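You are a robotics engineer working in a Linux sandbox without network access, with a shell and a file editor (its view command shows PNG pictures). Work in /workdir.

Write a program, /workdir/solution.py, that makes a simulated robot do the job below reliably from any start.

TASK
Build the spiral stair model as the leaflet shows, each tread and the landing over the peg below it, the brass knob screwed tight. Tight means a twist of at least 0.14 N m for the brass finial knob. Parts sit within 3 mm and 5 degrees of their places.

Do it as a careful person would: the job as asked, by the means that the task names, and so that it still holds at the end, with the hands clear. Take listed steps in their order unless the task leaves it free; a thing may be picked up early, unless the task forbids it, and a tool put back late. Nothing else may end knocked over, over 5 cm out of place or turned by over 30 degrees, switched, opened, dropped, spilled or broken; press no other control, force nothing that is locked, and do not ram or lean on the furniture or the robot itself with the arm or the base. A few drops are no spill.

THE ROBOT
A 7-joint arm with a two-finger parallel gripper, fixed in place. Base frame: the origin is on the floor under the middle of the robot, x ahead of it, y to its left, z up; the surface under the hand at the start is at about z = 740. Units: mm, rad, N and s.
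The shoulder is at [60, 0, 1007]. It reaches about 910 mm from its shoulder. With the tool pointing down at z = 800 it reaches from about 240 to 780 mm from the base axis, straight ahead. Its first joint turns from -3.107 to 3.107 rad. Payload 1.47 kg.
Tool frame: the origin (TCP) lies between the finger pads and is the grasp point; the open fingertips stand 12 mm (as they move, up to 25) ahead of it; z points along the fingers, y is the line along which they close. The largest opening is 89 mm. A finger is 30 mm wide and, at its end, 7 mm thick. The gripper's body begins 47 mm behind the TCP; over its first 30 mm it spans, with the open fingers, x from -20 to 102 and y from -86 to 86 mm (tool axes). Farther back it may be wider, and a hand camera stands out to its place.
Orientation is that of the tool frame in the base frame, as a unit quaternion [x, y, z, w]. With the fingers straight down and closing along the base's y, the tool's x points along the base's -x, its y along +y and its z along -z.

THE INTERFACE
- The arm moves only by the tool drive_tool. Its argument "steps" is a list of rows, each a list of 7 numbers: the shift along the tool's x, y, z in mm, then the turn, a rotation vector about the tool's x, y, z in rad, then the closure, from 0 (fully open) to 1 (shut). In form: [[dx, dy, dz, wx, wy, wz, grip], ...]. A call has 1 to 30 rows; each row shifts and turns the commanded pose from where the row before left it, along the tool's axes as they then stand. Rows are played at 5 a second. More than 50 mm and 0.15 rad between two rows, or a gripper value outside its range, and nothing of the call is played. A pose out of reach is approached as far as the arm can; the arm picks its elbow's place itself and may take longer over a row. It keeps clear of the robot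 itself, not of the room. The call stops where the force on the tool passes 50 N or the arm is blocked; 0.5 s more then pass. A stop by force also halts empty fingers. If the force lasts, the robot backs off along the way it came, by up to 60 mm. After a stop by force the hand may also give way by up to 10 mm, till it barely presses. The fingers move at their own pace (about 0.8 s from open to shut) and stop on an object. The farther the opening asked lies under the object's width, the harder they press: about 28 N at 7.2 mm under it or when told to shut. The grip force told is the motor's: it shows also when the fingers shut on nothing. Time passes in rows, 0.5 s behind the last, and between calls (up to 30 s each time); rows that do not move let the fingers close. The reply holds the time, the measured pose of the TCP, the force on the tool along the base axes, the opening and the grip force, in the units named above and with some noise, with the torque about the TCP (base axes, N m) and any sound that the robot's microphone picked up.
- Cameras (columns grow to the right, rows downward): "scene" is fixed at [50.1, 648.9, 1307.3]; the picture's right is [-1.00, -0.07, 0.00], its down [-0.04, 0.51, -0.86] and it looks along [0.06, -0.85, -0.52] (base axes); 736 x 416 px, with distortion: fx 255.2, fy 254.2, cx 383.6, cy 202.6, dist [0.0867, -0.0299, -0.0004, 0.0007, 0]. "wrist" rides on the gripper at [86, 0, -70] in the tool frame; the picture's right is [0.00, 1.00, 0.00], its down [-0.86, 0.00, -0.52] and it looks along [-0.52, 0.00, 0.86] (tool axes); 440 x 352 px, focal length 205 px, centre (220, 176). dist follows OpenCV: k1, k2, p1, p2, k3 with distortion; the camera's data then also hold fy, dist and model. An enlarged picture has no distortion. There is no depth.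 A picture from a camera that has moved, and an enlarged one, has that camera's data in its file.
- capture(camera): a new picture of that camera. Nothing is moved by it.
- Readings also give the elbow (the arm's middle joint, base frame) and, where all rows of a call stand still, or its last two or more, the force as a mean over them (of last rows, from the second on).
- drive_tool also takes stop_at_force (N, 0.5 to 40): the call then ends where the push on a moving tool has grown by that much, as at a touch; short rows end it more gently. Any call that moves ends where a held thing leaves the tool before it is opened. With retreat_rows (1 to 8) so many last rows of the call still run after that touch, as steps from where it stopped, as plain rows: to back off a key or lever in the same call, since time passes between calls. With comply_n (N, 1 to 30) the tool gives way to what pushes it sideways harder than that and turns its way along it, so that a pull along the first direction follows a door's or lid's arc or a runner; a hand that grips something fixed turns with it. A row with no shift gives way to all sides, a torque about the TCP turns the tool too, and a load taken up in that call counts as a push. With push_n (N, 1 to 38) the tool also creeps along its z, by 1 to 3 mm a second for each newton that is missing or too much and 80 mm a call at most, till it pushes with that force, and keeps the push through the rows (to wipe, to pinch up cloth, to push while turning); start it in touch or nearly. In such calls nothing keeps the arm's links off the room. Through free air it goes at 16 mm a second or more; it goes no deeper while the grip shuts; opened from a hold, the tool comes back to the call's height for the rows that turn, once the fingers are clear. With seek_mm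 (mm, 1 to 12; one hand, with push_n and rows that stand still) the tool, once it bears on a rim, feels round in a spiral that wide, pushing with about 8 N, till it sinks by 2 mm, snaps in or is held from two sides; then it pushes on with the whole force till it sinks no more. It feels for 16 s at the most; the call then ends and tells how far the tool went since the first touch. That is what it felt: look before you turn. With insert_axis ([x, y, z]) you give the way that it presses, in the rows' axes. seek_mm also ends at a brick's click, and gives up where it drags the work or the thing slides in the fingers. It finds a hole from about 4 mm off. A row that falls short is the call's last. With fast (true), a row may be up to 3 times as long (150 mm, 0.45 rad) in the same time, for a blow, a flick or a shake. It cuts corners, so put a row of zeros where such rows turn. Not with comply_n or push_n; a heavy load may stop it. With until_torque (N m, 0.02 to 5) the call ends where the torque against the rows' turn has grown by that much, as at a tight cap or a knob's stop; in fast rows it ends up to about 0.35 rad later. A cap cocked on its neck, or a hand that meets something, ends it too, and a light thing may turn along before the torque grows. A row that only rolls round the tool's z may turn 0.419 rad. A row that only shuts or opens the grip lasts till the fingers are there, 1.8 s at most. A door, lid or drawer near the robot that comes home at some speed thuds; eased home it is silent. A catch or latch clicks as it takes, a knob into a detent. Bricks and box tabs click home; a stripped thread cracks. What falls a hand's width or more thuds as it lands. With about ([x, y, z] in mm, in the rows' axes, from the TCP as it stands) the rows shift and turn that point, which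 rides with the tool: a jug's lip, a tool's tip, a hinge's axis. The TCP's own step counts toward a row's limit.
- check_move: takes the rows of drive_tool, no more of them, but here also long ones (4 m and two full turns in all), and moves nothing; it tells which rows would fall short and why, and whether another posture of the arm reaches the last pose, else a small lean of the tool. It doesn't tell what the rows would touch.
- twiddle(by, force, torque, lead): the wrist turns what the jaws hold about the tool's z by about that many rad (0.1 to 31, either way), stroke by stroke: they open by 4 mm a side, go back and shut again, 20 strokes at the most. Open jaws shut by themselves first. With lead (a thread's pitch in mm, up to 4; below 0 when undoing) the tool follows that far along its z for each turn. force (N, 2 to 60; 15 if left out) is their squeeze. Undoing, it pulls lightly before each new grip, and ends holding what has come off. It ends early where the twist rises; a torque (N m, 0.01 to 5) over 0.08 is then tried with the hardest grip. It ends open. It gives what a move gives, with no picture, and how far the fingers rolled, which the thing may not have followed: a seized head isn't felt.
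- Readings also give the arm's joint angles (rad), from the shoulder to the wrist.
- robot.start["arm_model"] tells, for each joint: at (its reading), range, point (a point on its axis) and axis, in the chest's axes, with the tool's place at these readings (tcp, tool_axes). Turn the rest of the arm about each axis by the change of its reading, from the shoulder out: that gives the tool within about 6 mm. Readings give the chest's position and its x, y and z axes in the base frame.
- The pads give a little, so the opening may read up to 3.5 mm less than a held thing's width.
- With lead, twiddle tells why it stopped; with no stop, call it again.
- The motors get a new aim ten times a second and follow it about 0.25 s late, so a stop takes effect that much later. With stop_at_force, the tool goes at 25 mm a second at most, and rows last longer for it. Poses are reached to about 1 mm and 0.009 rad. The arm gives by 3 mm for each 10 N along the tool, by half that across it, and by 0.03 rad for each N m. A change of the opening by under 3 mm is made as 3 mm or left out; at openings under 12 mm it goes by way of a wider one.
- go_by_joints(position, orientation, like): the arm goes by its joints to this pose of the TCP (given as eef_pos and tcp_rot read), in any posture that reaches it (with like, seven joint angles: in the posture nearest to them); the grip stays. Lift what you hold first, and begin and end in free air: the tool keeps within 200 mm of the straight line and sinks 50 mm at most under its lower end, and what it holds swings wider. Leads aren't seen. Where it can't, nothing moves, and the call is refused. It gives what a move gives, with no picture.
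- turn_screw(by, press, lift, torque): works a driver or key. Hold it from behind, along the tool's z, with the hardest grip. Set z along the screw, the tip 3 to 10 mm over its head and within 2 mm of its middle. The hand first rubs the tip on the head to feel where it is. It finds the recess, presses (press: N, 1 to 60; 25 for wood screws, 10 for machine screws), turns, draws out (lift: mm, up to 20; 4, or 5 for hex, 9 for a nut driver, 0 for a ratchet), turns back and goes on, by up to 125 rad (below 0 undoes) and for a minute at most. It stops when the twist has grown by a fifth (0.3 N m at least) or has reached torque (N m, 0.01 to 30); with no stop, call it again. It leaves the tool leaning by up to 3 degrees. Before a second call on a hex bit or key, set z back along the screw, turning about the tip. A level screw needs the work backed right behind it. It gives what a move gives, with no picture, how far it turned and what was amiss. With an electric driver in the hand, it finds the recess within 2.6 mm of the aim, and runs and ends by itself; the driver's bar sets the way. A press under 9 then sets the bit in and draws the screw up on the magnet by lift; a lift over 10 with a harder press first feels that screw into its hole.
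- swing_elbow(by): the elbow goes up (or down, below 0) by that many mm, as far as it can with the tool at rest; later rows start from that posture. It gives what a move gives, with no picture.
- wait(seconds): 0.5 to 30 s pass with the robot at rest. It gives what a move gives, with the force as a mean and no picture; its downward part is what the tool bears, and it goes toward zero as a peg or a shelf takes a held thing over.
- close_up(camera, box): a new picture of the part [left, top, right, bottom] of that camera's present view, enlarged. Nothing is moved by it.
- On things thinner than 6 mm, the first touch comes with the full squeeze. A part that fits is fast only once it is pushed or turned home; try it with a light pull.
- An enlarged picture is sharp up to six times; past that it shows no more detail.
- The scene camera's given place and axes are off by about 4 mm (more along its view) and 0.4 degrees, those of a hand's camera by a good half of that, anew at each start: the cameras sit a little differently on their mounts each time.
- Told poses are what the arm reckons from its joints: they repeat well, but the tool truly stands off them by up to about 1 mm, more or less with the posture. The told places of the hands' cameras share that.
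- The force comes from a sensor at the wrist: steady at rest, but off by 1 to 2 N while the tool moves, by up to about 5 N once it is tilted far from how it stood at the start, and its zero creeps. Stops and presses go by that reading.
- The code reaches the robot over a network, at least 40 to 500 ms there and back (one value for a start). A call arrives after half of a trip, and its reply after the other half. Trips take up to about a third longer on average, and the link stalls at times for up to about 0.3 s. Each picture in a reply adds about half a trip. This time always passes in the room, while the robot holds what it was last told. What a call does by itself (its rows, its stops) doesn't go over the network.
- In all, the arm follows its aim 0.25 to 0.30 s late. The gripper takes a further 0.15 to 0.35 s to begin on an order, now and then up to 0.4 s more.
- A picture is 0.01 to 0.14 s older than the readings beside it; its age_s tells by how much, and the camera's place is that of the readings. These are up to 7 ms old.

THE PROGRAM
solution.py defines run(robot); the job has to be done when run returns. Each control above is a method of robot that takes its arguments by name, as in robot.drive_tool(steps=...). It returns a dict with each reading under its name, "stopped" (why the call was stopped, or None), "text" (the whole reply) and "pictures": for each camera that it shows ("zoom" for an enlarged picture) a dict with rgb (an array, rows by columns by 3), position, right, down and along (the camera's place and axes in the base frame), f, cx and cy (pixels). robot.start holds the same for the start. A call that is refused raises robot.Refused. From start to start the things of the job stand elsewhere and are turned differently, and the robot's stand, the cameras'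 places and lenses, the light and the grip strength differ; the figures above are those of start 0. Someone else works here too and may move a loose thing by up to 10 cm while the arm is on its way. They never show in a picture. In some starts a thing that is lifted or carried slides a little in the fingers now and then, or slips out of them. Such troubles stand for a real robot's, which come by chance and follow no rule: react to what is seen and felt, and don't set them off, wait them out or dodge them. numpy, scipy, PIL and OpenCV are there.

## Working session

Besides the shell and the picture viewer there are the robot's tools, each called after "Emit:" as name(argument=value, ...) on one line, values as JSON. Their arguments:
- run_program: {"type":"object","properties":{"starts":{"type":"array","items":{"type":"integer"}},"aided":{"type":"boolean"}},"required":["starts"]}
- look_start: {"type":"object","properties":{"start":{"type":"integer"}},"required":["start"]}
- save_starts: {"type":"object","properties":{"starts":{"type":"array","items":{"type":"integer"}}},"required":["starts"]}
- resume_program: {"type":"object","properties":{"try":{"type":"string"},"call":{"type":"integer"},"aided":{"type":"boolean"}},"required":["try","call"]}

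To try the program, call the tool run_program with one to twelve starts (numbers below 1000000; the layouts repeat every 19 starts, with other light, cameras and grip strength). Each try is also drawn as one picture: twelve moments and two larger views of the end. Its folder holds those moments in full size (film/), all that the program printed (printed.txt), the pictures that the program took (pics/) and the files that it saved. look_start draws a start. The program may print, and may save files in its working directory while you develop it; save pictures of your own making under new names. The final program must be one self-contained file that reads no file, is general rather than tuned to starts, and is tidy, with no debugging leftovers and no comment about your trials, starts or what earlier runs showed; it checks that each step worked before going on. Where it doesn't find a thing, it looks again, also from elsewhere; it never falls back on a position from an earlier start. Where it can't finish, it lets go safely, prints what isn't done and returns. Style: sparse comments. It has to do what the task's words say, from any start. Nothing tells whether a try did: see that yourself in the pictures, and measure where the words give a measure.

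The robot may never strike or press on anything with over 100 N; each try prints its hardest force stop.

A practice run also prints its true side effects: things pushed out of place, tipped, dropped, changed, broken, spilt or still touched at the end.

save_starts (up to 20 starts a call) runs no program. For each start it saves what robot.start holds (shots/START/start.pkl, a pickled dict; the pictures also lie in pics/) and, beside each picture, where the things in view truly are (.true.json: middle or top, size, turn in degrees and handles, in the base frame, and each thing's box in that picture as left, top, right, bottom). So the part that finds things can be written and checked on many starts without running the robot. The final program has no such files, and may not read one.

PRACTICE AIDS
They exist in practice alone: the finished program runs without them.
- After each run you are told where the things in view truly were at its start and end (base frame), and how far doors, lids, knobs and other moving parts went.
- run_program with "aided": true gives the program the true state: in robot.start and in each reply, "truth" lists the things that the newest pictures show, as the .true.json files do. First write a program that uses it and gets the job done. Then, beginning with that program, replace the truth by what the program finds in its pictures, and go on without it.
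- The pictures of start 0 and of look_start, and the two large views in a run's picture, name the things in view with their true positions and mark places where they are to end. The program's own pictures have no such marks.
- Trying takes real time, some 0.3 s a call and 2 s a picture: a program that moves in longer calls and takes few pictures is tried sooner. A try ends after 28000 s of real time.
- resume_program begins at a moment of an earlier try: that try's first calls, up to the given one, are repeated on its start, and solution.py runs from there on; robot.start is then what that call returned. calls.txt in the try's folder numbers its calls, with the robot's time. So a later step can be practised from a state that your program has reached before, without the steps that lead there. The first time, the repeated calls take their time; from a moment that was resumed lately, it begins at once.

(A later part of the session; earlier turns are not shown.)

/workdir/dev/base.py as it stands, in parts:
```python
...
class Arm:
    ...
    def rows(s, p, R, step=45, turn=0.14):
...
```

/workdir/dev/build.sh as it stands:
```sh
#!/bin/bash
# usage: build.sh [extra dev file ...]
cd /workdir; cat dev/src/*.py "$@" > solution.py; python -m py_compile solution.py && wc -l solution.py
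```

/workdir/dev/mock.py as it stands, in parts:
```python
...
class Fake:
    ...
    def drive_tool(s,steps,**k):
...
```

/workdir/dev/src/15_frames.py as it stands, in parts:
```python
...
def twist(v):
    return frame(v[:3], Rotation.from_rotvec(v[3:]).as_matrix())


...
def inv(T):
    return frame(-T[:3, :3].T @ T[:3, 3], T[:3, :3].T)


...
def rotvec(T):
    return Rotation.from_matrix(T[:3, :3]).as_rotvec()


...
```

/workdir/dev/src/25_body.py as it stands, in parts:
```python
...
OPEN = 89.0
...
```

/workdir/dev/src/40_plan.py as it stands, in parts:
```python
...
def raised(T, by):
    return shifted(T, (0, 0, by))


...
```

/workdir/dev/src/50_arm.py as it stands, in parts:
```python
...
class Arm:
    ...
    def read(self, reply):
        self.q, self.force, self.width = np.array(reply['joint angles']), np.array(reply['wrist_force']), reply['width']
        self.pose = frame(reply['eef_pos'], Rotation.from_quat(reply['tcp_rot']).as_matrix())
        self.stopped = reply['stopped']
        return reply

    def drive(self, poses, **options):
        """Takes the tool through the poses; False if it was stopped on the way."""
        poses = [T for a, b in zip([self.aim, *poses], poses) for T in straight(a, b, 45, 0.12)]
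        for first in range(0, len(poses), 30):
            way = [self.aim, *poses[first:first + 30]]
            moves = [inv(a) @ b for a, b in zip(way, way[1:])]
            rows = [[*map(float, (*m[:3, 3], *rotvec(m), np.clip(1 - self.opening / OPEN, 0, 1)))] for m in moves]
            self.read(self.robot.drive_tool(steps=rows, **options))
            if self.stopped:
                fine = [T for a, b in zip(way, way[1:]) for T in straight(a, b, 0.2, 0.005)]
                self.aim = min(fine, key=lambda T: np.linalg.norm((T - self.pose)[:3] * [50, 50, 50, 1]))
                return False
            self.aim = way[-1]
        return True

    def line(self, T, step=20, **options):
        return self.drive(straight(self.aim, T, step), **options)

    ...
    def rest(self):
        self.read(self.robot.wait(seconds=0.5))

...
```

```bash
cd /workdir; cat dev/src/60_job.py; cat dev/log.py dev/exp5.py dev/exp6.py dev/show.sh
```

```text
# ---- The job

GENTLE = 3.2
SLIPS = [(x, 0, z, 0, pitch, 0) for pitch in (0, -0.15, 0.15, -0.3) for z in (0, 4) for x in (0, -5, 5, -10, 10)]
PROBES = sorted(((x + 0.6 * (row % 2), 1.1 * row, 0) for x in np.arange(-4.8, 4.3, 1.2) for row in range(-2, 3)),
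                key=lambda probe: np.hypot(probe[0], 2 * probe[1]))[:25]


class Builder:
    def __init__(self, robot):
        pictures = robot.start['pictures']
        self.robot, self.arm, self.scene = robot, Arm(robot), Scene(np.array(pictures['scene']['position']))
        self.tint, self.mount = table_tint(pictures['wrist']), np.zeros(8)
        self.bias, self.peg = np.zeros(3), None

    def space(self):
        return Space(self.scene.obstacles(), self.arm.width, self.arm.held)

    def go(self, q):
        way = self.space().route(self.arm.q, q)
        if way is None:
            raise Trouble('there is no free way for the arm')
        arrived = all(self.arm.swing(posture) for posture in way)
        self.check_hold()
        if not arrived:
            raise Trouble('the arm was stopped on its way')

    def go_to(self, T):
        q = self.space().posture([T], 16)
        if q is not None:
            self.go(q)
        return q is not None

    # Looking

    def look(self, at=None):
        """A view from the hand, enlarged round the given points."""
        if at is None:
            pic = self.robot.capture(camera='wrist')['pictures']['wrist']
        else:
            whole = self.robot.start['pictures']['wrist']
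            size = np.array(whole['rgb'].shape[1::-1], float)
            c = apply(inv(self.arm.pose @ CAMERA @ twist(self.mount[:6])), at)
            uv = size / 2 + whole['f'] * c[:, :2] / c[:, 2:]
            half = size / 2 * np.clip(((np.ptp(uv, axis=0) + 24) / size).max(), 0.2, 1)
            centre = np.clip((uv.min(0) + uv.max(0)) / 2, half, size - half)
            pic = self.robot.close_up(camera='wrist', box=[*map(float, (*centre - half, *centre + half))])['pictures']['zoom']
        view = View(pic, self.mount, self.tint)
        for b in (*finger_boxes(self.arm.width), HAND_BOXES[0] - [0, 0, 3, 0, 0, 2, 0]):
            view.hide(apply(view.tool, box_corners(b + [0, 0, 0, 1, 1, 1, 0])))
        return view

    def update(self, view, grid):
        """Brings the list of loose parts into line with a view."""
        scene = self.scene
        view.hide(apply(scene.base, np.vstack([at_height(ring(BASE_RADIUS, 24), z) for z in (0, -BASE_HEIGHT)])))
        view.hide(apply(scene.base, np.vstack([at_height(ring(6, 8), z) for z in (0, POST_HEIGHT + 3)])))
        for k in range(scene.built):
            view.hide(apply(scene.seat(k), ORDER[k].middle + 1.1 * (ORDER[k].vertices - ORDER[k].middle)))
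        if self.arm.held:
            view.hide(apply(view.tool, self.arm.held.middle + 1.1 * (self.arm.held.points - self.arm.held.middle)))
        scene.loose = [part for part in scene.loose if not is_gone(view, part)]
        for new, quality in find_parts(view, grid):
            same = [old for old in scene.loose if cKDTree(old.points[:, :2]).query(new.middle[:2])[0] < 9]
            clear = view.sees(new.points).mean() > 0.85 and not (new.kind.round and any(not old.kind.round for old in same))
            if scene.on_open_table(new.middle, 5) and (clear or all(support(view, old) < quality - 0.15 for old in same)):
                scene.loose = [old for old in scene.loose if old not in same] + [new]

    def look_round(self, place):
        self.update(self.look(), Grid(place[0] + np.array([-190, 190]), place[1] + np.array([-190, 190])))

    def survey(self, shift=0):
        """Looks over the whole table; a shift changes the viewpoints."""
        scene, views = self.scene, []
        bearings = np.radians(np.array([-44, -10, 24, 58]) + (0, 12, -12)[shift % 3])
        for bearing in bearings[::1 if self.arm.q[0] < 0.1 else -1]:
            direction = np.array([np.cos(bearing), np.sin(bearing), 0])
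            if any(self.go_to(hand_at(SHOULDER + radius * direction + [0, 0, 75], bearing, -0.6))
                   for radius in np.array([500, 430, 360]) + (0, 90, -50)[shift % 3]):
                views.append(self.look())
        if scene.base is None:
            scene.base = find_base(views, scene.grid)
            if scene.base is None:
                return
            scene.set_open_table(find_open_table(views, scene.grid))
            scene.base = fit_base(views, scene.base, np.full(8, 1e-5), (8, 5, 3))[0]
            self.calibrate()
        for view in views:
            view.set_mount(self.mount)
            self.update(view, scene.grid)

    def calibrate(self):
        """Measures the base and the camera's mount from poses like those in which parts go onto the post."""
        scene, views = self.scene, []
        for yaw, along, lean in ((-140, 68, 8), (-95, 20, -25), (-50, 68, 8), (0, 0, 0), (60, 68, 8), (100, 20, -25), (140, 68, 8)):
            over_post = flat(*apply(scene.base, (0, 0, POST_HEIGHT + 30)), np.radians(yaw))
            if self.go_to(over_post @ grasp(TREAD, along, 0, np.radians(lean))):
                views.append(self.look(apply(scene.base, POST_TIP)))
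                views.append(self.look(apply(scene.base, at_height(ring(BASE_RADIUS, 12), 0))))
        scene.base, self.mount, quality = fit_base(views, scene.base, [3, 3, 4] + [0.005] * 5, (7, 5, 3, 2, 1.2, 0.7))
        if quality < 0.5:
            scene.base = None
            raise Trouble('the base could not be measured')

    # Handling loose parts

    def approach(self, part, G, opening, q):
        """Looks at a part again from posture q above it and goes down to grasp G. Gives the part as last seen."""
        arm, scene = self.arm, self.scene
        arm.grip(max(opening, 30))
        self.go(q)
        self.look_round(part.middle)
        name = part.kind.name
        part = next((other for other in scene.loose
                     if other.kind is part.kind and np.linalg.norm(other.points - part.points, axis=1).max() < 12), None)
        if part is None:
            raise Trouble(f'the {name} is no longer where it was')
        way = down_to(part.pose @ G, HOVER)
        if not Space(scene.obstacles(), opening).passable(arm.q, way):
            raise Trouble(f'the way down to the {name} is not free')
        arm.grip(opening)
        if not arm.drive(way, stop_at_force=6):
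            arm.line(way[0])
            raise Trouble(f'the fingers met something on their way to the {name}')
        return part

    def pick(self, part, grasps):
        """Takes a part and lifts it; False if it cannot be reached in any of the grasps."""
        arm, plan = self.arm, self.scene.pick_plan(part, grasps)
        if plan is None:
            return False
        part = self.approach(part, *plan)
        self.grab(part, plan[0])
        self.scene.loose.remove(part)
        arm.line(raised(arm.aim, HOVER))
        self.check_hold()
        return True

    def grab(self, part, G):
        arm = self.arm
        facing = turn('z', yaw_of(G) * part.kind.round)
        held, centred = inv(true_tool(arm.pose, self.mount)) @ part.pose @ facing, inv(G) @ facing
        held[1], held[:3, 1] = centred[1], centred[:3, 1]
        arm.grip(0)
        if abs(arm.width - part.kind.width + 1) > 3:
            self.let_go(part.kind.openings[1])
            raise Trouble(f'the fingers did not close on the {part.kind.name}')
        arm.held = Part(part.kind, frame(held[:3, 3], Rotation.from_matrix(held[:3, :3]).as_matrix()))

    def check_hold(self):
        arm = self.arm
        if arm.held and arm.width < arm.held.kind.width - 5:
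            name, arm.held = arm.held.kind.name, None
            raise Trouble(f'the {name} slipped out of the fingers')

    def measure_hold(self, prior=HELD):
        """Finds the held part in the fingers; gives how far it is from where it was thought to be."""
        arm, before = self.arm, self.arm.held
        view = self.look(apply(arm.pose, before.points))
        about = apply(inv(before.pose), (0, 0, 18))
        quality = 0
        for slip in SLIPS if prior is HELD else SLIPS[:1]:
            guess = view.tool @ frame((0, 0, 18)) @ twist(slip) @ frame((0, 0, -18)) @ before.pose
            pose, quality = max((pose if quality else None, quality),
                                fit_pose(view, before.kind, guess, prior, (3, 2, 1, 0.6, 0.4), about), key=lambda fit: fit[1])
            if quality > 0.75:
                break
        print('    q', round(quality, 2), slip)
        if quality < 0.4:
            raise Trouble(f'the {before.kind.name} has moved in the fingers')
        arm.held = Part(before.kind, inv(view.tool) @ pose)
        return np.linalg.norm(arm.held.points - before.points, axis=1).max()

    def let_go(self, opening, way=None):
        self.arm.held = None
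        self.arm.grip(opening)
        self.arm.drive(way or down_to(self.arm.aim, HOVER)[-2::-1])

    def park(self):
        """Puts the held part down at a free place within easy reach."""
        arm, scene = self.arm, self.scene
        kind, G = arm.held.kind, inv(arm.held.pose)
        for _ in range(4):
            parked, q = next(scene.parking(Part(kind, arm.pose @ arm.held.pose), G), (None, None))
            if parked is None:
                break
            self.go(q)
            self.look_round(parked.middle)
            if cKDTree(scene.obstacles()[:, :3]).query(parked.points)[0].min() > 14:
                arm.line(raised(parked.pose @ G, 12))
                arm.line(raised(parked.pose @ G, -2), 2, stop_at_force=3)
                self.check_hold()
                self.let_go(kind.width + 12)
                scene.loose.append(parked)
                return
        raise Trouble(f'there is no free place for the {kind.name}')

    def drag(self, part):
        """Slides a flat part over the table under the shut fingertips; False if that cannot be done."""
        arm, scene = self.arm, self.scene
        plan = scene.drag_plan(part)
        if plan is None:
            return False
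        shift, G, q = plan
        part = self.approach(part, G, 0, q)
        if arm.line(raised(arm.aim, -9), 1, stop_at_force=3):
            raise Trouble(f'the fingertips did not find the {part.kind.name}')
        arm.line(raised(arm.aim, -1.2))
        start = arm.pose
        arm.line(shifted(arm.aim, shift), 5, stop_at_force=10)
        scene.loose[scene.loose.index(part)] = Part(part.kind, shifted(part.pose, (arm.pose - start)[:3, 3] * [1, 1, 0]))
        self.let_go(0)
        arm.grip(30)
        self.look_round(part.middle + shift / 2)
        return True

    def move_aside(self, part):
        if self.pick(part, moving_grasps(part.kind)):
            self.park()
            return True
        return not part.kind.round and self.drag(part)

    # Building

    def tool_for(self, pose):
        """The pose to ask of the tool for the held part to be at the given pose."""
        return true_tool(pose @ inv(self.arm.held.pose), -self.mount)

    def held_pose(self):
        return true_tool(self.arm.pose, self.mount) @ self.arm.held.pose

    def height_over(self, k):
        return (self.held_pose() - self.scene.seat(k))[2, 3]

    def carry_to_post(self, k):
        """Brings the held part over the post; gives its swivel there, or None if its hold will not do."""
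        for _ in range(4):
            self.measure_hold()
            plan = self.scene.fitting_plan(k, inv(self.arm.held.pose))
            if plan is None:
                return None
            self.go(plan[1])
            if self.measure_hold() < 3:
                return plan[0]
        return None

    def tool_at(self, fit, height, jog=0):
        return self.tool_for(self.scene.on_post(self.scene.built, height, fit.swivel) @ flat(*(fit.offset + jog), fit.yaw))

    def slide(self, fit, height, step, force=None):
        """Moves the held part along the post to a height over its seat; False if it was stopped."""
        arm = self.arm
        now = (arm.aim @ arm.held.pose - self.scene.seat(self.scene.built))[2, 3]
        poses = [self.tool_at(fit, h) for h in np.linspace(now, height, int(abs(now - height) / step) + 2)[1:]]
        arrived = arm.drive(poses, **({'stop_at_force': force} if force else {}))
        self.check_hold()
        return arrived

    def off_centre(self, k):
        return -apply(inv(self.held_pose()), self.scene.seat(k)[:3, 3] + [0, 0, self.height_over(k)]) * [1, 1, 0]

    def load(self):
        """The force on the held part, along its axes."""
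        return (self.arm.force - self.arm.zero) @ self.held_pose()[:3, :3]

    def thread(self, k, fit):
        """Feels the held part onto the tip of the post; False if its hole is not found."""
        arm, top = self.arm, self.scene.tip_height(k)
        for probe in PROBES:
            fit.offset = self.bias * (not ORDER[k].round) + probe
            for _ in range(3):
                self.slide(fit, top + 3, 10)
                arm.settle()
                through = self.slide(fit, top - 5.5, 0.7, GENTLE)
                print('    probe', fit.offset, through, round(self.height_over(k) - top, 2), 'at', self.off_centre(k), 'F', self.load())
                if self.height_over(k) < top - 3.3:
                    return True
                self.slide(fit, self.height_over(k) - 0.8, 1)
                arm.rest()
                push = self.load() * [1, 1, 0]
                print('      pressed', round(self.height_over(k) - top, 2), self.load())
                self.slide(fit, top + 3, 10)
                if np.linalg.norm(push) < 1:
                    break
                fit.offset = fit.offset + 0.9 * unit(push)
            if not ORDER[k].round:
                self.measure_hold(PIVOTED)
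        return False

    def centre(self, k, fit):
        """Feels for the walls of the hole round the post, and goes midway between them."""
        arm, height = self.arm, self.scene.tip_height(k) - 5.5
        for axis in np.eye(3)[:2]:
            start, walls = fit.offset, []
            for side in (axis, -axis):
                for reach in np.arange(0.9, 4.6, 0.9):
                    fit.offset = start + reach * side
                    self.slide(fit, height, 10)
                    if self.load() @ side < -1.6:
                        break
                else:
                    return False
                walls.append(self.off_centre(k) @ axis)
            fit.offset = start + (np.mean(walls) - start @ axis) * axis
            print('    walls', np.array(walls))
        self.slide(fit, height, 10)
        self.bias += (fit.offset - self.bias) / 2
        return True

    def pass_shoulder(self, k, fit):
        """Below its thread the post widens by a step; where the rim of the hole catches, it is rubbed round."""
        top = self.scene.tip_height(k)
        for radius in (0.7, 0.8, 0.9, 0.6, 1.0, 0.8, 1.1, 0.9):
            through = self.slide(fit, top - 15, 0.7, GENTLE)
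            height, off = self.height_over(k), self.off_centre(k) - fit.offset
            print('    shoulder', through, round(height - top, 2), off, self.load())
            if height < top - 13:
                return True
            if not ORDER[k].round:
                self.measure_hold(PIVOTED)
            circle = apply(turn('z', np.arctan2(-off[1], -off[0])), at_height(ring(radius, 8), 0))
            self.arm.drive([self.tool_at(fit, self.height_over(k) - 0.8, jog) for jog in (*circle, circle[0], 0)])
            print('      rubbed', round(self.height_over(k) - top, 2), self.load())
        return False

    def lower(self, k, fit):
        """Takes the held part down the post to just over the peg, giving way to sideways loads."""
        arm = self.arm
        for _ in range(14):
            arrived = self.slide(fit, max(self.height_over(k) - 70, 10), 4, 6)
            arm.rest()
            load = self.load()
            sideways = np.linalg.norm(load[:2])
            print('    load', round(self.height_over(k)), load)
            if (load[2] > 1.5 or not arrived) and not ORDER[k].round:
                self.measure_hold(PIVOTED)
            if sideways > 1.3:
                fit.offset = fit.offset + unit(load * [1, 1, 0]) * min(0.3 + sideways / 7, 1)
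            elif self.height_over(k) < 13:
                break
        return self.height_over(k) < 13

    def engage(self, k, fit):
        """Gets the small hole over the peg, which leans as its tread sags, and turns both treads to their places."""
        socket = np.array([PEG[0], -PEG[1], 0])
        peg = socket if self.peg is None else self.peg @ self.scene.seat(k)[:3, :3]
        middle, yaw = fit.offset, angle_about(socket, peg, np.array([0, 0, 1]))
        outward = np.clip(np.linalg.norm(peg) - np.linalg.norm(socket), -0.6, 0.8)
        for turned, out in ((0, 0), (0, 0.6), (1.4, 0.3), (-1.4, 0.3), (0, -0.7), (2.8, 0.3), (-2.8, 0.3), (1.4, -0.6), (-1.4, -0.6),
                            (4.2, 0), (-4.2, 0)):
            fit.yaw, fit.offset = yaw + np.radians(turned), middle + (outward + out) * unit(peg)
            self.slide(fit, 9, 5)
            self.slide(fit, 1.5, 0.7, 5)
            print('    peg', round(np.degrees(fit.yaw), 1), round(outward + out, 1), round(self.height_over(k), 2), self.arm.stopped is not None, self.load())
            if self.height_over(k) < 3:
                fit.yaw, fit.offset = -np.clip(fit.yaw, -0.025, 0.025), middle
                self.slide(fit, 1.5, 1)
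                print('    back', self.load())
                fit.yaw = -0.008
                return True
            self.slide(fit, 9, 5)
            self.measure_hold(PIVOTED)
        return False

    def set_down(self, k, fit):
        self.slide(fit, -2.5, 0.7, 3.5)
        print('    seat', round(self.height_over(k), 2), self.arm.stopped is not None, self.load())
        return self.height_over(k) < 3.5

    def inspect(self, k):
        """Whether the k-th part is seen on its seat."""
        kind, seat = ORDER[k], self.scene.seat(k)
        pose, quality = fit_pose(self.look(apply(seat, kind.points)), kind, seat, LOOSE)
        D = inv(seat) @ pose
        print('    seen', D[:3, 3], np.degrees(rotvec(D)), round(quality, 2))
        self.peg = pose[:3, :3] @ [*PEG, kind.height / 2 + PEG_HEIGHT] * [1, 1, 0]
        return True

    def screw(self, k, fit):
        arm = self.arm
        self.slide(fit, self.scene.tip_height(k) + 3, 10)
        arm.settle()
        self.slide(fit, self.scene.tip_height(k) - 5, 0.7, GENTLE)
        print('    knob touches at', self.height_over(k) - self.scene.tip_height(k), self.load())
        raise SystemExit

    def fit_on(self, k):
        swivel = self.carry_to_post(k)
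        if swivel is None:
            raise Trouble(f'the {ORDER[k].name} cannot go onto the post as it is held')
        fit = SimpleNamespace(swivel=swivel, offset=np.zeros(3), yaw=0.0)
        if ORDER[k] is KNOB:
            self.screw(k, fit)
        if not (self.thread(k, fit) and self.centre(k, fit)):
            raise Trouble(f'the {ORDER[k].name} did not go onto the post')
        if not (self.pass_shoulder(k, fit) and self.lower(k, fit) and (ORDER[k].round or self.engage(k, fit)) and self.set_down(k, fit)):
            raise Trouble(f'the {ORDER[k].name} did not go down onto its seat')
        self.let_go(ORDER[k].width + 8, [self.tool_at(fit, h) for h in range(10, 61, 10)])
        self.inspect(k)
        self.scene.built += 1

    def step(self):
        """Fits the next part, or first frees one that is in the way or about to be out of the fingers' reach."""
        scene, k = self.scene, self.scene.built
        parts = sorted(scene.loose, key=scene.from_post)
        wanted = [part for part in parts if part.kind is ORDER[k]]
        if not wanted:
            raise Trouble(f'no {ORDER[k].name} is in sight')
        grasps = [G for G in fitting_grasps(ORDER[k]) if ORDER[k].round or scene.fitting_plan(k, G)]
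        choice = next((part for part in wanted if scene.pick_plan(part, grasps)), None)
        awkward = [part for part in parts if part is not choice and not scene.pick_plan(part, fitting_grasps(part.kind), k + 1)]
        awkward += [part for part in scene.crowding(k) if part is not choice and part not in awkward]
        awkward += [part for part in wanted if grasps and choice is None and part not in awkward]
        in_the_way = [other for part in awkward for other in parts
                      if other not in awkward and np.linalg.norm(other.middle - part.middle) < 115]
        if any(self.move_aside(part) for part in awkward + in_the_way):
            return
        if choice is None:
            raise Trouble(f'no {ORDER[k].name} can be reached')
        if self.pick(choice, grasps):
            self.fit_on(k)

import pickle, time as _time, functools
np.set_printoptions(precision=2, suppress=True, linewidth=170)
def _fmt(v):
    if isinstance(v, Part): return f'{v.kind.name}{v.middle[:2].round()}/{np.degrees(yaw_of(v.pose)):.0f}'
    if isinstance(v, tuple): return '(' + ','.join(map(_fmt, v)) + ')'
    if isinstance(v, list): return f'[{len(v)}]'
    if isinstance(v, np.ndarray) and v.shape == (4, 4): return f'T{v[:3,3].round(1)}'
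    if isinstance(v, (float, np.floating)): return f'{v:.2f}'
    return str(v)[:60]
_depth = [0]; _now = [0, 0]
def _trace(cls, name):
    f = getattr(cls, name)
    @functools.wraps(f)
    def g(self, *a, **k):
        print('  ' * _depth[0] + f'> {name} {" ".join(map(_fmt, a))} @{_now[1]} {_now[0]:.0f}s')
        _depth[0] += 1
        try:
            r = f(self, *a, **k)
        except Exception as e:
            print('  ' * _depth[0] + f'! {name}: {e!r}'); raise
        finally:
            _depth[0] -= 1
        if r is not None and r is not True: print('  ' * _depth[0] + f'< {name} {_fmt(r)}')
        return r
    setattr(cls, name, g)
def _spy(robot):
    for name in ('capture', 'close_up', 'drive_tool', 'go_by_joints', 'wait', 'twiddle', 'check_move', 'swing_elbow'):
        def w(f, name):
            def g(**k):
                r = f(**k); _now[1] += 1; _now[0] = r.get('time_s', _now[0])
                if (r.get('stopped') and 'as much as was asked' not in r['stopped']) or name == 'twiddle': print('  ' * _depth[0] + f'# {name} @{_now[1]}: {(r["stopped"] or "").replace("the force on the tool changed by as much as was asked", "F").replace("stopped in row", "row")[:50]} F={r.get("wrist_force")} w={r.get("width")}', r['text'][:400] if name == 'twiddle' else '')
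                return r
            return g
        setattr(robot, name, w(getattr(robot, name), name))
def _hold(T):
    G = inv(T); return f'{G[:3,3]} rot {np.degrees(rotvec(G @ turn("x", np.pi)))}'
_holds = []
_last = [None]
_vi = View.__init__
def _vinit(self, pic, mount, tint):
    _last[0] = pic; _vi(self, pic, mount, tint)
View.__init__ = _vinit
_mh = Builder.measure_hold
def _measure_hold(self, *args):
    a = self.arm.held; r = _mh(self, *args); b = self.arm.held
    D = inv(a.pose) @ b.pose
    _holds.append(dict(k=self.scene.built, kind=a.kind.name, before=a.pose, after=b.pose, pic=_last[0], width=self.arm.width))
    print('  ' * _depth[0] + f'hold change {D[:3,3]} rot {np.degrees(rotvec(D))} w={self.arm.width}')
    return r
Builder.measure_hold = _measure_hold
for _n in ('survey', 'calibrate', 'pick', 'park', 'drag', 'fit_on', 'recover', 'screw', 'finish', 'upright'):
    if hasattr(Builder, _n): _trace(Builder, _n)

def run(robot):
    _spy(robot)
    b = Builder(robot)
    b.survey()
    print(b.scene.base[:3, 3], b.mount[:3], b.mount[3:] * 1000)
    n = 0
    while b.scene.built < 15 and n < 6:
        try:
            b.step()
        except SystemExit:
            break
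        except Trouble as e:
            n += 1
            print('TROUBLE', e)
            if b.arm.held: break
            if 'sight' in str(e) or 'slipped' in str(e): b.survey(n)
    pickle.dump(dict(base=b.scene.base, mount=b.mount, tint=b.tint, log=_holds), open('out.pkl', 'wb'))
    print( 'built', b.scene.built)

def run(robot):
    arm = Arm(robot); arm.opening = 0
    arm.line(raised(arm.aim, 20)); arm.rest()
    T0 = shifted(arm.aim, (4, 0, 0))
    rng = np.random.default_rng(1)
    def sync():
        E = []
        for i in range(12):
            arm.drive([shifted(T0, rng.uniform(-3, 3, 3))]); E.append([*(arm.pose - arm.aim)[:3, 3], *1000 * rotvec(inv(arm.aim) @ arm.pose)])
        return np.mean(E, 0), np.std(E, 0)
    m, s = sync(); print(m, s)
    for i in range(7):
        arm.aim = shifted(arm.aim, m[:3]) @ twist([0, 0, 0, *m[3:] / 1000])
        arm.line(raised(T0, -6))
        ok = arm.line(raised(T0, -18), 0.7, stop_at_force=3)
        print(ok, 'pose-aim at stop', np.array([*(arm.pose - arm.aim)[:3, 3], *1000 * rotvec(inv(arm.aim) @ arm.pose)]), arm.force)
        arm.line(T0)
        m, s = sync(); print('   mean later          ', m)
grep -v -e '^ *$' -e '^ *q ' -e 'change \[ *-\?0\.0\?[0-9]\? \+-\?0\.0\?[0-9]\? \+-\?0\.[0-9]* *\] rot \[ *-\?0\. ' $1/printed.txt | cut -c1-140
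```

```bash
cd /workdir; sed -n 105,140p runs/022_start2/calls.txt | cut -c1-260; bash dev/show.sh runs/022_start2 | sed -n 1,80p
```

```text
105 169.4 s drive_tool
106 169.7 s close_up
107 172.7 s drive_tool
108 174.6 s drive_tool
109 174.8 s close_up
110 177.8 s drive_tool
111 180.0 s drive_tool
112 180.2 s close_up
113 183.2 s drive_tool
114 185.0 s drive_tool
115 185.2 s close_up
116 188.2 s drive_tool
117 190.2 s drive_tool
118 190.4 s close_up
119 193.4 s drive_tool
120 195.2 s drive_tool
121 195.4 s close_up
122 198.4 s drive_tool
123 200.8 s drive_tool
124 205.2 s drive_tool
125 206.4 s wait
126 210.8 s drive_tool
127 212.1 s wait
128 215.7 s drive_tool
129 216.9 s wait
130 218.1 s drive_tool
131 221.3 s drive_tool
132 222.5 s drive_tool
133 222.8 s close_up
134 223.9 s drive_tool
135 227.1 s drive_tool
136 228.3 s drive_tool
137 228.6 s close_up
138 229.7 s drive_tool
139 232.9 s drive_tool
140 234.1 s drive_tool
> survey  @0 0s
  > calibrate  @8 10s
[604.4  150.59 754.35] [-2.66 -1.62 -2.05] [-5.55  4.57 -0.99  2.04 -5.01]
> pick sleeve[786. 199.]/0 [324] @29 31s
> park  @35 50s
> pick tread[722. 128.]/-41 [4] @42 63s
> fit_on 0 @48 76s
  hold change [ 0.2  -0.34  0.38] rot [-0.37  0.56  0.07] w=28.1
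  hold change [0.35 0.23 0.17] rot [ 0.38 -0.36 -0.04] w=28.1
    probe [0. 0. 0.] True -6.01 at [ 0.38 -0.89 -0.  ] F [-0.18  0.26  0.2 ]
    walls [ 0.99 -0.19]
    walls [-0.4  -2.07]
    shoulder True -15.88 [0.49 0.08 0.  ] [-2.5  -0.04 -0.3 ]
    load 147 [-4.55  0.23  1.38]
    load 77 [-0.02  0.14  0.3 ]
    load 9 [-0.1  0.2  0.1]
    peg 0.0 0.0 0.54 False [-0.67  0.61  1.3 ]
    back [-0.4  0.3  1.7]
    seat 0.55 True [-0.13  0.34  0.9 ]
    seen [ 0.82 -0.37  0.53] [ 0.08  0.1  -0.42] 0.95
> pick tread[466. 174.]/26 [4] @79 127s
> fit_on 1 @86 143s
  hold change [ 0.58 -0.62  0.66] rot [-0.22  0.25  0.4 ] w=28.1
  hold change [-0.13  0.21 -0.03] rot [ 0.03  0.03 -0.18] w=28.1
    probe [ 0.2  -0.62  0.  ] True -5.91 at [ 0.16 -0.93 -0.  ] F [-0.09 -0.05 -0.1 ]
    walls [ 0.65 -1.01]
    walls [-0.3  -1.56]
    shoulder False -8.89 [-0.83 -0.84 -0.  ] [-0.1   0.17  0.3 ]
      rubbed -8.93 [0.59 0.57 0.61]
    shoulder False -9.03 [-0.84 -0.62 -0.  ] [ 0.46 -0.2   1.1 ]
      rubbed -8.95 [ 1.23 -0.34  0.2 ]
    shoulder False -8.92 [-0.64 -0.16 -0.  ] [0.66 0.26 0.3 ]
      rubbed -8.94 [ 1.   -0.35  0.1 ]
    shoulder False -8.92 [-0.68 -0.19 -0.  ] [ 0.72 -0.05  0.9 ]
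      rubbed -9.08 [0.45 0.02 0.3 ]
    shoulder False -8.99 [-0.71 -0.44 -0.  ] [ 0.43 -0.56  0.9 ]
      rubbed -9.08 [0.16 0.32 0.1 ]
    shoulder False -8.99 [-0.68 -0.71 -0.  ] [ 0.05 -0.09  0.9 ]
      rubbed -8.95 [0.31 0.06 0.3 ]
    shoulder False -8.97 [-0.67 -0.78 -0.  ] [ 0.19 -0.35  1.2 ]
      rubbed -9.26 [ 1.49 -0.19  0.1 ]
    shoulder True -13.76 [-0.58 -0.68 -0.  ] [2.45 0.14 0.8 ]
    load 135 [ 2.83 -0.11  0.5 ]
    load 66 [2.6  0.68 1.11]
    load 11 [-0.09 -0.05 -0.1 ]
    peg -0.5 0.0 3.17 False [ 0.14 -0.04  0.2 ]
    peg -0.5 0.6 4.39 False [-0.19  0.12  0.1 ]
    peg 0.9 0.3 4.17 False [-0.15  0.26  0.3 ]
    peg -1.9 0.3 5.12 False [-0.25  0.78  1.4 ]
    peg -0.5 -0.7 5.8 False [0.12 0.19 0.  ]
    peg 2.3 0.3 6.33 False [-0.04 -0.14  0.2 ]
    peg -3.3 0.3 6.57 False [-0.38  0.58  1.  ]
    peg 0.9 -0.6 6.99 False [-0.05  0.09  0.3 ]
    peg -1.9 -0.6 7.73 False [-0.45 -0.04  0.2 ]
    peg 3.7 0.0 7.83 False [-0.18  0.13  0.2 ]
    peg -4.7 0.0 9.49 False [-2.69 -0.16  0.98]
  ! fit_on: Trouble('the tread did not go down onto its seat')
TROUBLE the tread did not go down onto its seat
built 1
```

```bash
cd /workdir; cat > dev/exp7.py <<'EOF'

np.set_printoptions(precision=2, suppress=True, linewidth=170)
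def run(robot):
    print(robot.start['text'][:900])
    arm = Arm(robot); arm.opening = 0
    T0 = arm.aim
    print(arm.q)
    def show(tag, r=None):
        print(tag, (arm.pose - arm.aim)[:3, 3], 1000 * rotvec(inv(arm.aim) @ arm.pose), arm.force, arm.q)
    last = [None]
    f = robot.drive_tool
    def g(**k):
        last[0] = f(**k); return last[0]
    robot.drive_tool = g
    for i in range(4):
        arm.line(raised(T0, 7), 5); show('up  ')
        if i == 0: print(last[0]['text'][:600])
        arm.line(raised(T0, 0), 0.7, stop_at_force=5); show('down')
        if i == 0: print(last[0]['text'][:600])
    for i in range(3):
        arm.line(raised(T0, 7), 5); show('up  ')
        arm.line(raised(T0, 0), 0.7); show('down plain')
EOF
bash dev/build.sh dev/exp7.py
```

```text
1438 solution.py
```

Emit:
resume_program(try="022_start2", call=131)

```text
start 2: the program ran to its end; ended at 251 s after 14 calls; force stops 0; side effects: stair tread9 is still touched; picture: runs/023_start2/film.png
truly, at the start (base frame, mm): stair tread middle [408.0, 82.0, 751.0], turned -11.0 degrees; stair tread middle [384.0, -38.0, 751.0], turned -89.0 degrees; stair tread middle [363.0, 402.0, 751.0], turned -147.0 degrees; stair tread middle [521.0, -184.0, 751.0], turned 47.0 degrees; stair tread middle [537.0, 325.0, 751.0], turned -75.0 degrees; stair tread middle [555.0, -48.0, 751.0], turned 119.0 degrees; stair tread middle [722.0, 126.0, 751.0], turned -42.0 degrees; stair tread middle [616.0, -286.0, 751.0], turned -137.0 degrees; stair tread middle [688.0, 305.0, 751.0], turned -167.0 degrees; stair tread middle [467.0, 174.0, 751.0], turned 26.0 degrees; stair tread middle [584.0, 485.0, 751.0], turned -59.0 degrees; stair tread middle [741.0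, -191.0, 751.0], turned 136.0 degrees; stair landing middle [742.0, -14.0, 747.0], turned 64.0 degrees; newel sleeve middle [789.0, 198.0, 754.0], turned -88.0 degrees; brass finial knob middle [348.0, 307.0, 750.0], turned 3.0 degrees
truly, at the end (base frame, mm): stair tread middle [408.0, 82.0, 751.0], turned -11.0 degrees; stair tread middle [384.0, -38.0, 751.0], turned -89.0 degrees; stair tread middle [363.0, 402.0, 751.0], turned -147.0 degrees; stair tread middle [521.0, -184.0, 751.0], turned 47.0 degrees; stair tread middle [537.0, 325.0, 751.0], turned -75.0 degrees; stair tread middle [555.0, -48.0, 751.0], turned 119.0 degrees; stair tread middle [632.0, 169.0, 765.0], turned 35.0 degrees; stair tread middle [616.0, -286.0, 751.0], turned -137.0 degrees; stair tread middle [688.0, 305.0, 751.0], turned -167.0 degrees; stair tread middle [622.0, 178.0, 786.0], turned 59.0 degrees; stair tread middle [584.0, 485.0, 751.0], turned -59.0 degrees; stair tread middle [741.0, -191.0, 751.0], turned 136.0 degrees; stair landing middle [742.0, -14.0, 747.0], turned 64.0 degrees; newel sleeve middle [653.0, -34.0, 754.0], turned -95.0 degrees; brass finial knob middle [348.0, 307.0, 750.0], turned 3.0 degrees; leaflet middle [955.0, 353.0, 873.0], turned -88.0 degrees
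01, 0.0]
width: 28.1
grip_force: 27.9
joint angles: [0.311, 0.761, 0.087, 1.41, -0.159, 1.082, -0.579]
elbow: [287.2, 78.0, 1183.2]
joints allow a turn about the tool's z of: [4.014, -2.793]
chest position: [0.1, -0.1, 1007.1]
chest axes: [[1.0, 0.0, 0.0], [0.0, 1.0, 0.0], [0.0, 0.0, 1.0]]
[ 0.31  0.76  0.09  1.41 -0.16  1.08 -0.58]
up   [-0.3  0.2  0.7] [0. 0. 0.] [ 0.2  0.1 -0.5] [ 0.31  0.75  0.09  1.41 -0.16  1.1  -0.58]
time_s: 222.5
eef_pos: [639.5, 209.6, 808.8]
tcp_rot: [0.866, 0.496, -0.057, 0.033]
wrist_force: [0.2, 0.1, -0.5]
ft_torque: [0.02, 0.01, 0.0]
width: 28.1
grip_force: 28.1
joint angles: [0.311, 0.749, 0.087, 1.407, -0.159, 1.096, -0.581]
elbow: [285.0, 77.0, 1186.1]
joints allow a turn about the tool's z of: [4.014, -2.793]
chest position: [0.1, -0.1, 1007.1]
chest axes: [[1.0, 0.0, 0.0], [0.0, 1.0, 0.0], [0.0, 0.0, 1.0]]
down [0.3 0.4 0.9] [0. 0. 0.] [-0.2  0.2 -0.5] [ 0.31  0.76  0.09  1.41 -0.16  1.09 -0.58]
time_s: 225.5
eef_pos: [640.1, 209.8, 802.0]
tcp_rot: [0.866, 0.496, -0.057, 0.033]
wrist_force: [-0.2, 0.2, -0.5]
ft_torque: [0.0, -0.02, -0.02]
width: 28.1
grip_force: 27.6
joint angles: [0.311, 0.761, 0.087, 1.407, -0.159, 1.086, -0.579]
elbow: [287.1, 78.0, 1183.0]
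joints allow a turn about the tool's z of: [4.014, -2.793]
chest position: [0.1, -0.1, 1007.1]
chest axes: [[1.0, 0.0, 0.0], [0.0, 1.0, 0.0], [0.0, 0.0, 1.0]]
up   [0.2 0.2 0.8] [0. 0. 0.] [ 0.1  0.3 -0.5] [ 0.31  0.75  0.09  1.41 -0.16  1.1  -0.58]
down [0.1 0.2 0.8] [0. 0. 0.] [ 0.  -0.1 -0.4] [ 0.31  0.76  0.09  1.41 -0.16  1.08 -0.58]
up   [0.  0.3 1.5] [0. 0. 0.] [-0.1  0.  -0.4] [ 0.31  0.75  0.09  1.41 -0.16  1.1  -0.58]
down [0.3 0.4 2. ] [0. 0. 0.] [-0.2  0.1 -0.3] [ 0.31  0.76  0.09  1.41 -0.16  1.09 -0.58]
up   [0.3 0.4 1.7] [0. 0. 0.] [-0.2  0.3 -0.4] [ 0.31  0.75  0.09  1.41 -0.16  1.1  -0.58]
down [0.  0.  2.3] [0. 0. 0.] [ 0.   0.  -0.3] [ 0.31  0.76  0.09  1.41 -0.16  1.09 -0.58]
up   [0.6 0.5 1.6] [1.85 0.93 1.62] [-1.   0.7 -0.8] [ 0.31  0.75  0.09  1.4  -0.16  1.1  -0.58]
down plain [0.2 0.3 2.3] [0. 0. 0.] [-0.2  0.2 -0.4] [ 0.31  0.76  0.09  1.41 -0.16  1.09 -0.58]
up   [0.3 0.4 2.8] [0. 0. 0.] [-0.2 -0.1 -0.3] [ 0.31  0.75  0.09  1.4  -0.16  1.1  -0.58]
down plain [0.4 0.5 2.6] [0. 0. 0.] [-0.1  0.1 -0.5] [ 0.31  0.76  0.09  1.41 -0.16  1.09 -0.58]
up   [0.6 0.7 3.1] [ 0.11 -0.07  1.73] [-0.1  0.2 -0.5] [ 0.31  0.75  0.09  1.4  -0.16  1.1  -0.58]
down plain [0.4 0.8 3.2] [0. 0. 0.] [ 0.   0.  -0.3] [ 0.31  0.76  0.09  1.41 -0.16  1.09 -0.58]
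```

```bash
cd /workdir; cat > dev/exp7.py <<'EOF'

np.set_printoptions(precision=2, suppress=True, linewidth=170)
def run(robot):
    arm = Arm(robot); arm.opening = 0
    T0 = arm.aim
    def show(tag, r=None):
        print(tag, (arm.pose - arm.aim)[:3, 3], (1000 * rotvec(inv(arm.aim) @ arm.pose)).round(), arm.force, (1000 * arm.q).round().astype(int))
    for i in range(5):
        arm.drive([arm.aim]); show('zero')
    for i in range(3):
        arm.rest(); show('wait')
    for i in range(3):
        arm.drive([raised(T0, 7), T0] * 10); show('many')
    for i in range(3):
        arm.line(raised(T0, 7), 10); arm.line(T0, 10); show('1row')
    for i in range(3):
        arm.line(raised(T0, 60), 10); show('60up'); arm.line(T0, 10); show('60  ')
    arm.line(raised(T0, 60), 10)
    for i in range(4):
        arm.line(raised(T0, 67), 10); arm.line(raised(T0, 60), 10); show('high')
EOF
bash dev/build.sh dev/exp7.py
```

```text
1436 solution.py
```

Emit:
resume_program(try="022_start2", call=131)

```text
start 2: the program ran to its end; ended at 274 s after 32 calls; force stops 0; side effects: stair tread9 is still touched; picture: runs/024_start2/film.png
truly, at the start (base frame, mm): stair tread middle [408.0, 82.0, 751.0], turned -11.0 degrees; stair tread middle [384.0, -38.0, 751.0], turned -89.0 degrees; stair tread middle [363.0, 402.0, 751.0], turned -147.0 degrees; stair tread middle [521.0, -184.0, 751.0], turned 47.0 degrees; stair tread middle [537.0, 325.0, 751.0], turned -75.0 degrees; stair tread middle [555.0, -48.0, 751.0], turned 119.0 degrees; stair tread middle [722.0, 126.0, 751.0], turned -42.0 degrees; stair tread middle [616.0, -286.0, 751.0], turned -137.0 degrees; stair tread middle [688.0, 305.0, 751.0], turned -167.0 degrees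; stair tread middle [467.0, 174.0, 751.0], turned 26.0 degrees; stair tread middle [584.0, 485.0, 751.0], turned -59.0 degrees; stair tread middle [741.0, -191.0, 751.0], turned 136.0 degrees; stair landing middle [742.0, -14.0, 747.0], turned 64.0 degrees; newel sleeve middle [789.0, 198.0, 754.0], turned -88.0 degrees; brass finial knob middle [348.0, 307.0, 750.0], turned 3.0 degrees
truly, at the end (base frame, mm): stair tread middle [408.0, 82.0, 751.0], turned -11.0 degrees; stair tread middle [384.0, -38.0, 751.0], turned -89.0 degrees; stair tread middle [363.0, 402.0, 751.0], turned -147.0 degrees; stair tread middle [521.0, -184.0, 751.0], turned 47.0 degrees; stair tread middle [537.0, 325.0, 751.0], turned -75.0 degrees; stair tread middle [555.0, -48.0, 751.0], turned 119.0 degrees; stair tread middle [632.0, 169.0, 765.0], turned 35.0 degrees; stair tread middle [616.0, -286.0, 751.0], turned -137.0 degrees; stair tread middle [688.0, 305.0, 751.0], turned -167.0 degrees; stair tread middle [622.0, 178.0, 843.0], turned 59.0 degrees; stair tread middle [584.0, 485.0, 751.0], turned -59.0 degrees; stair tread middle [741.0, -191.0, 751.0], turned 136.0 degrees; stair landing middle [742.0, -14.0, 747.0], turned 64.0 degrees; newel sleeve middle [653.0, -34.0, 754.0], turned -95.0 degrees; brass finial knob middle [348.0, 307.0, 750.0], turned 3.0 degrees; leaflet middle [955.0, 353.0, 873.0], turned -88.0 degrees
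zero [0.1 0.  0.2] [0. 0. 0.] [ 0.2  0.3 -0.3] [ 311  761   87 1410 -159 1082 -579]
zero [0.1 0.1 0.2] [0. 0. 0.] [ 0.   0.  -0.2] [ 311  761   87 1410 -159 1082 -579]
zero [0.1 0.1 0.2] [0. 0. 0.] [ 0.2  0.  -0.2] [ 311  761   87 1410 -159 1082 -579]
zero [0.1 0.1 0.2] [0. 0. 0.] [ 0.2  0.  -0.3] [ 311  761   87 1410 -159 1082 -579]
zero [0.1 0.1 0.2] [0. 0. 0.] [ 0.1  0.1 -0.3] [ 311  761   87 1410 -159 1082 -579]
wait [0.1 0.1 0.2] [0. 0. 0.] [ 0.1  0.1 -0.3] [ 311  761   87 1410 -159 1082 -579]
wait [0.1 0.  0.2] [0. 0. 0.] [ 0.   0.1 -0.5] [ 311  761   87 1410 -159 1082 -579]
wait [0.1 0.1 0.2] [0. 0. 0.] [ 0.2  0.2 -0.3] [ 311  761   87 1410 -159 1082 -579]
many [ 0.3 -0.2  0.8] [ 3. -1.  2.] [-0.5  1.2  0.1] [ 309  761   89 1407 -161 1086 -579]
many [0.3 0.  0.3] [ 0. -0.  2.] [-0.2  0.2 -0.3] [ 307  763   93 1407 -164 1084 -578]
many [0.3 0.1 1.1] [2. 1. 2.] [-0.3  0.3 -0.2] [ 305  761   94 1410 -166 1084 -576]
1row [ 0.  -0.3  0.7] [2. 1. 2.] [-0.2  0.9 -0.3] [ 304  761   96 1408 -166 1086 -576]
1row [-0.1  0.   0.7] [ 0. -0.  2.] [-0.1  0.4 -0.2] [ 304  761   96 1408 -166 1086 -576]
1row [-0.1  0.2  0.3] [0. 0. 0.] [ 0.1  0.1 -0.5] [ 304  763   96 1408 -166 1084 -576]
60up [-0.1 -0.1  1. ] [2. 1. 2.] [ 0.2  0.2 -0.2] [ 302  686  105 1356 -155 1211 -590]
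60   [-0.1  0.1 -0.3] [0. 0. 0.] [ 0.1  0.6 -0.3] [ 302  763   99 1410 -169 1082 -574]
60up [ 0.  -0.3  0.7] [2. 1. 2.] [ 0.2  0.3 -0.3] [ 298  686  108 1356 -159 1210 -588]
60   [0.2 0.2 0.3] [0. 0. 0.] [ 0.   0.1 -0.4] [ 300  763  103 1408 -171 1084 -572]
60up [-0.1  0.1  0.9] [ 0. -0.  2.] [ 0.   0.2 -0.3] [ 297  686  112 1356 -161 1211 -588]
60   [0.1 0.1 0.9] [ 0. -0.  2.] [ 0.1  0.3 -0.4] [ 297  763  105 1408 -173 1086 -572]
high [0.  0.  0.2] [ 0. -0.  2.] [ 0.3  0.  -0.4] [ 295  689  113 1354 -164 1211 -586]
high [0.5 0.2 1.1] [2. 1. 2.] [-0.3  0.2 -0.1] [ 295  688  115 1354 -162 1213 -586]
high [ 0.3 -0.1  0.2] [ 0. -0.  2.] [ 0.1  0.1 -0.3] [ 295  689  115 1354 -164 1213 -586]
high [ 0.3 -0.1 -0.1] [ 0. -0.  2.] [ 0.1  0.  -0.4] [ 295  689  115 1354 -164 1211 -586]
```

```bash
cd /workdir; cat > dev/exp7.py <<'EOF'

np.set_printoptions(precision=2, suppress=True, linewidth=170)
def run(robot):
    arm = Arm(robot); arm.opening = 0
    def test(row):
        a = arm.pose
        arm.read(robot.drive_tool(steps=[row + [1.0]] * 30))
        d = inv(a) @ arm.pose
        print(row, 'asked', 30 * np.array(row) * [1, 1, 1, 1000, 1000, 1000], 'got', d[:3, 3], 1000 * rotvec(d))
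    for v in (0.04, 0.06, 0.14, 0.26):
        test([0, 0, -v, 0, 0, 0]); test([0, 0, v, 0, 0, 0])
    for v in (0.0004, 0.0006, 0.0014):
        test([0, 0, 0, 0, 0, v]); test([0, 0, 0, 0, 0, -v])
EOF
bash dev/build.sh dev/exp7.py
```

```text
1429 solution.py
```

Emit:
resume_program(try="022_start2", call=46)

```text
start 2: the program ran to its end; ended at 168 s after 14 calls; force stops 0; side effects: stair tread6 is still touched; picture: runs/025_start2/film.png
truly, at the start (base frame, mm): stair tread middle [408.0, 82.0, 751.0], turned -11.0 degrees; stair tread middle [384.0, -38.0, 751.0], turned -89.0 degrees; stair tread middle [363.0, 402.0, 751.0], turned -147.0 degrees; stair tread middle [521.0, -184.0, 751.0], turned 47.0 degrees; stair tread middle [537.0, 325.0, 751.0], turned -75.0 degrees; stair tread middle [555.0, -48.0, 751.0], turned 119.0 degrees; stair tread middle [722.0, 126.0, 751.0], turned -42.0 degrees; stair tread middle [616.0, -286.0, 751.0], turned -137.0 degrees; stair tread middle [688.0, 305.0, 751.0], turned -167.0 degrees; stair tread middle [467.0, 174.0, 751.0], turned 26.0 degrees; stair tread middle [584.0, 485.0, 751.0], turned -59.0 degrees; stair tread middle [741.0, -191.0, 751.0], turned 136.0 degrees; stair landing middle [742.0, -14.0, 747.0], turned 64.0 degrees; newel sleeve middle [789.0, 198.0, 754.0], turned -88.0 degrees; brass finial knob middle [348.0, 307.0, 750.0], turned 3.0 degrees
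truly, at the end (base frame, mm): stair tread middle [408.0, 82.0, 751.0], turned -11.0 degrees; stair tread middle [384.0, -38.0, 751.0], turned -89.0 degrees; stair tread middle [363.0, 402.0, 751.0], turned -147.0 degrees; stair tread middle [521.0, -184.0, 751.0], turned 47.0 degrees; stair tread middle [537.0, 325.0, 751.0], turned -75.0 degrees; stair tread middle [555.0, -48.0, 751.0], turned 119.0 degrees; stair tread middle [722.0, 125.0, 751.0], turned -42.0 degrees; stair tread middle [616.0, -286.0, 751.0], turned -137.0 degrees; stair tread middle [688.0, 305.0, 751.0], turned -167.0 degrees; stair tread middle [467.0, 174.0, 751.0], turned 26.0 degrees; stair tread middle [741.0, -191.0, 751.0], turned 136.0 degrees; stair landing middle [742.0, -14.0, 747.0], turned 64.0 degrees; newel sleeve middle [653.0, -34.0, 754.0], turned -95.0 degrees; brass finial knob middle [348.0, 307.0, 750.0], turned 3.0 degrees; leaflet middle [955.0, 353.0, 873.0], turned -88.0 degrees
[0, 0, -0.04, 0, 0, 0] asked [ 0.   0.  -1.2  0.   0.   0. ] got [-0.08  0.07 -0.09] [0. 0. 0.]
[0, 0, 0.04, 0, 0, 0] asked [0.  0.  1.2 0.  0.  0. ] got [0. 0. 0.] [0. 0. 0.]
[0, 0, -0.06, 0, 0, 0] asked [ 0.   0.  -1.8  0.   0.   0. ] got [ 0.36 -0.53 -2.74] [0. 0. 0.]
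[0, 0, 0.06, 0, 0, 0] asked [0.  0.  1.8 0.  0.  0. ] got [ 0.2  -0.    2.29] [0. 0. 0.]
[0, 0, -0.14, 0, 0, 0] asked [ 0.   0.  -4.2  0.   0.   0. ] got [ 0.03 -0.26 -3.02] [ 0.71  1.87 -0.03]
[0, 0, 0.14, 0, 0, 0] asked [0.  0.  4.2 0.  0.  0. ] got [-0.81  0.85  3.49] [-0.71 -1.87  0.03]
[0, 0, -0.26, 0, 0, 0] asked [ 0.   0.  -7.8  0.   0.   0. ] got [ 0.45 -0.97 -9.18] [ 0.71  1.87 -0.03]
[0, 0, 0.26, 0, 0, 0] asked [0.  0.  7.8 0.  0.  0. ] got [0.06 0.65 9.23] [-0.71 -1.87  0.03]
[0, 0, 0, 0, 0, 0.0004] asked [ 0.  0.  0.  0.  0. 12.] got [-0.15  0.13  0.01] [1.07 1.9  8.15]
[0, 0, 0, 0, 0, -0.0004] asked [  0.   0.   0.   0.   0. -12.] got [0. 0. 0.] [-0.36 -0.04 -8.18]
[0, 0, 0, 0, 0, 0.0006] asked [ 0.  0.  0.  0.  0. 18.] got [0. 0. 0.] [-1.51  0.75  8.26]
[0, 0, 0, 0, 0, -0.0006] asked [  0.   0.   0.   0.   0. -18.] got [0. 0. 0.] [-0.36 -0.03 -8.18]
[0, 0, 0, 0, 0, 0.0014] asked [ 0.  0.  0.  0.  0. 42.] got [ 0.07  0.07 -0.01] [ 3.35 -0.75 34.06]
[0, 0, 0, 0, 0, -0.0014] asked [  0.   0.   0.   0.   0. -42.] got [0. 0. 0.] [ -3.35   0.75 -34.06]
```

```bash
cd /workdir; python - <<'EOF'
import re
p='dev/src/50_arm.py'
s=open(p).read()
old=s[s.index("            way = [self.aim, *poses[first:first + 30]]"):s.index("            self.read(self.robot.drive_tool")]
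new='''            way, rows = [self.aim], []
            for T in poses[first:first + 30]:
                move = inv(way[-1]) @ T
                row = np.append(move[:3, 3].round(1), rotvec(move).round(3))  # the robot takes no finer steps
                way.append(way[-1] @ twist(row))
                rows.append([*row.tolist(), float(np.clip(1 - self.opening / OPEN, 0, 1))])
'''
s=s.replace(old,new)
open(p,'w').write(s)
EOF
tail -12 runs/022_start0/calls.txt; tail -22 runs/022_start0/printed.txt; ls runs/022_start0/pics | tail -6
```

```text
761 1244.3 s go_by_joints
762 1244.7 s capture
763 1248.3 s drive_tool
764 1250.5 s drive_tool
765 1252.3 s drive_tool
766 1252.7 s close_up
767 1256.2 s go_by_joints
768 1257.4 s go_by_joints
769 1257.7 s close_up
770 1259.9 s drive_tool
771 1261.2 s wait
772 1263.9 s drive_tool
> pick sleeve[ 676. -128.]/0 [18] @726 1186s
> fit_on 13 @733 1200s
    q 0.78 (0, 0, 0, 0, 0, 0)
  hold change [0.3  0.07 0.28] rot [0.11 0.04 0.  ] w=19.5
    q 0.79 (0, 0, 0, 0, 0, 0)
  hold change [-0.    0.   -0.01] rot [-0.01 -0.01  0.  ] w=19.5
    probe [0. 0. 0.] True -5.37 at [ 0.45 -0.16  0.  ] F [ 0.1  0.1 -0.1]
    walls [ 1.06 -0.4 ]
    walls [ 1.4  -0.52]
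    shoulder True -15.47 [-0.08  0.1  -0.  ] [ 0.3  0.1 -0. ]
    load 9 [ 0.1  0.1 -0. ]
    seat 0.93 True [0.1 0.2 0.9]
    seen [-0.53  0.    1.3 ] [ 0.14  2.77 -1.6 ] 0.78
> pick knob[629. 233.]/0 [18] @758 1238s
> fit_on 14 @765 1252s
    q 0.96 (0, 0, 0, 0, 0, 0)
  hold change [-1.72  0.12 -2.14] rot [ 0.09  0.09 -0.03] w=26.9
    q 0.69 (10, 0, 4, 0, -0.3, 0)
  hold change [ 0.88 -0.1   0.44] rot [ 0.11 -3.54  0.01] w=26.5
  > screw 14 namespace(swivel=np.float64(2.19989905914578), offset=array( @769 1257s
    knob touches at -2.9209750870843436 [0.2 0.7 0.3]
built 14
822_wrist.json
822_wrist.png
826_zoom.json
826_zoom.png
829_zoom.json
829_zoom.png
```

```bash
cd /workdir; cat dev/m.py; python dev/m.py runs/022_start0 3 1.0 822 826 829
```

```text
import sys,cv2
sys.path.insert(0,'/workdir/dev')
from mont import mont
d=sys.argv[1]; cols=int(sys.argv[2]); sc=float(sys.argv[3])
import glob
ims=[]
for n in sys.argv[4:]:
    f=glob.glob(f'{d}/pics/{int(n):03d}_*.png')[0]
    im=cv2.imread(f)[:,:,::-1].copy(); cv2.putText(im,n,(4,16),0,0.6,(255,255,0)); ims.append(im)
mont(ims,cols,'/workdir/pics/m.png',sc)
```

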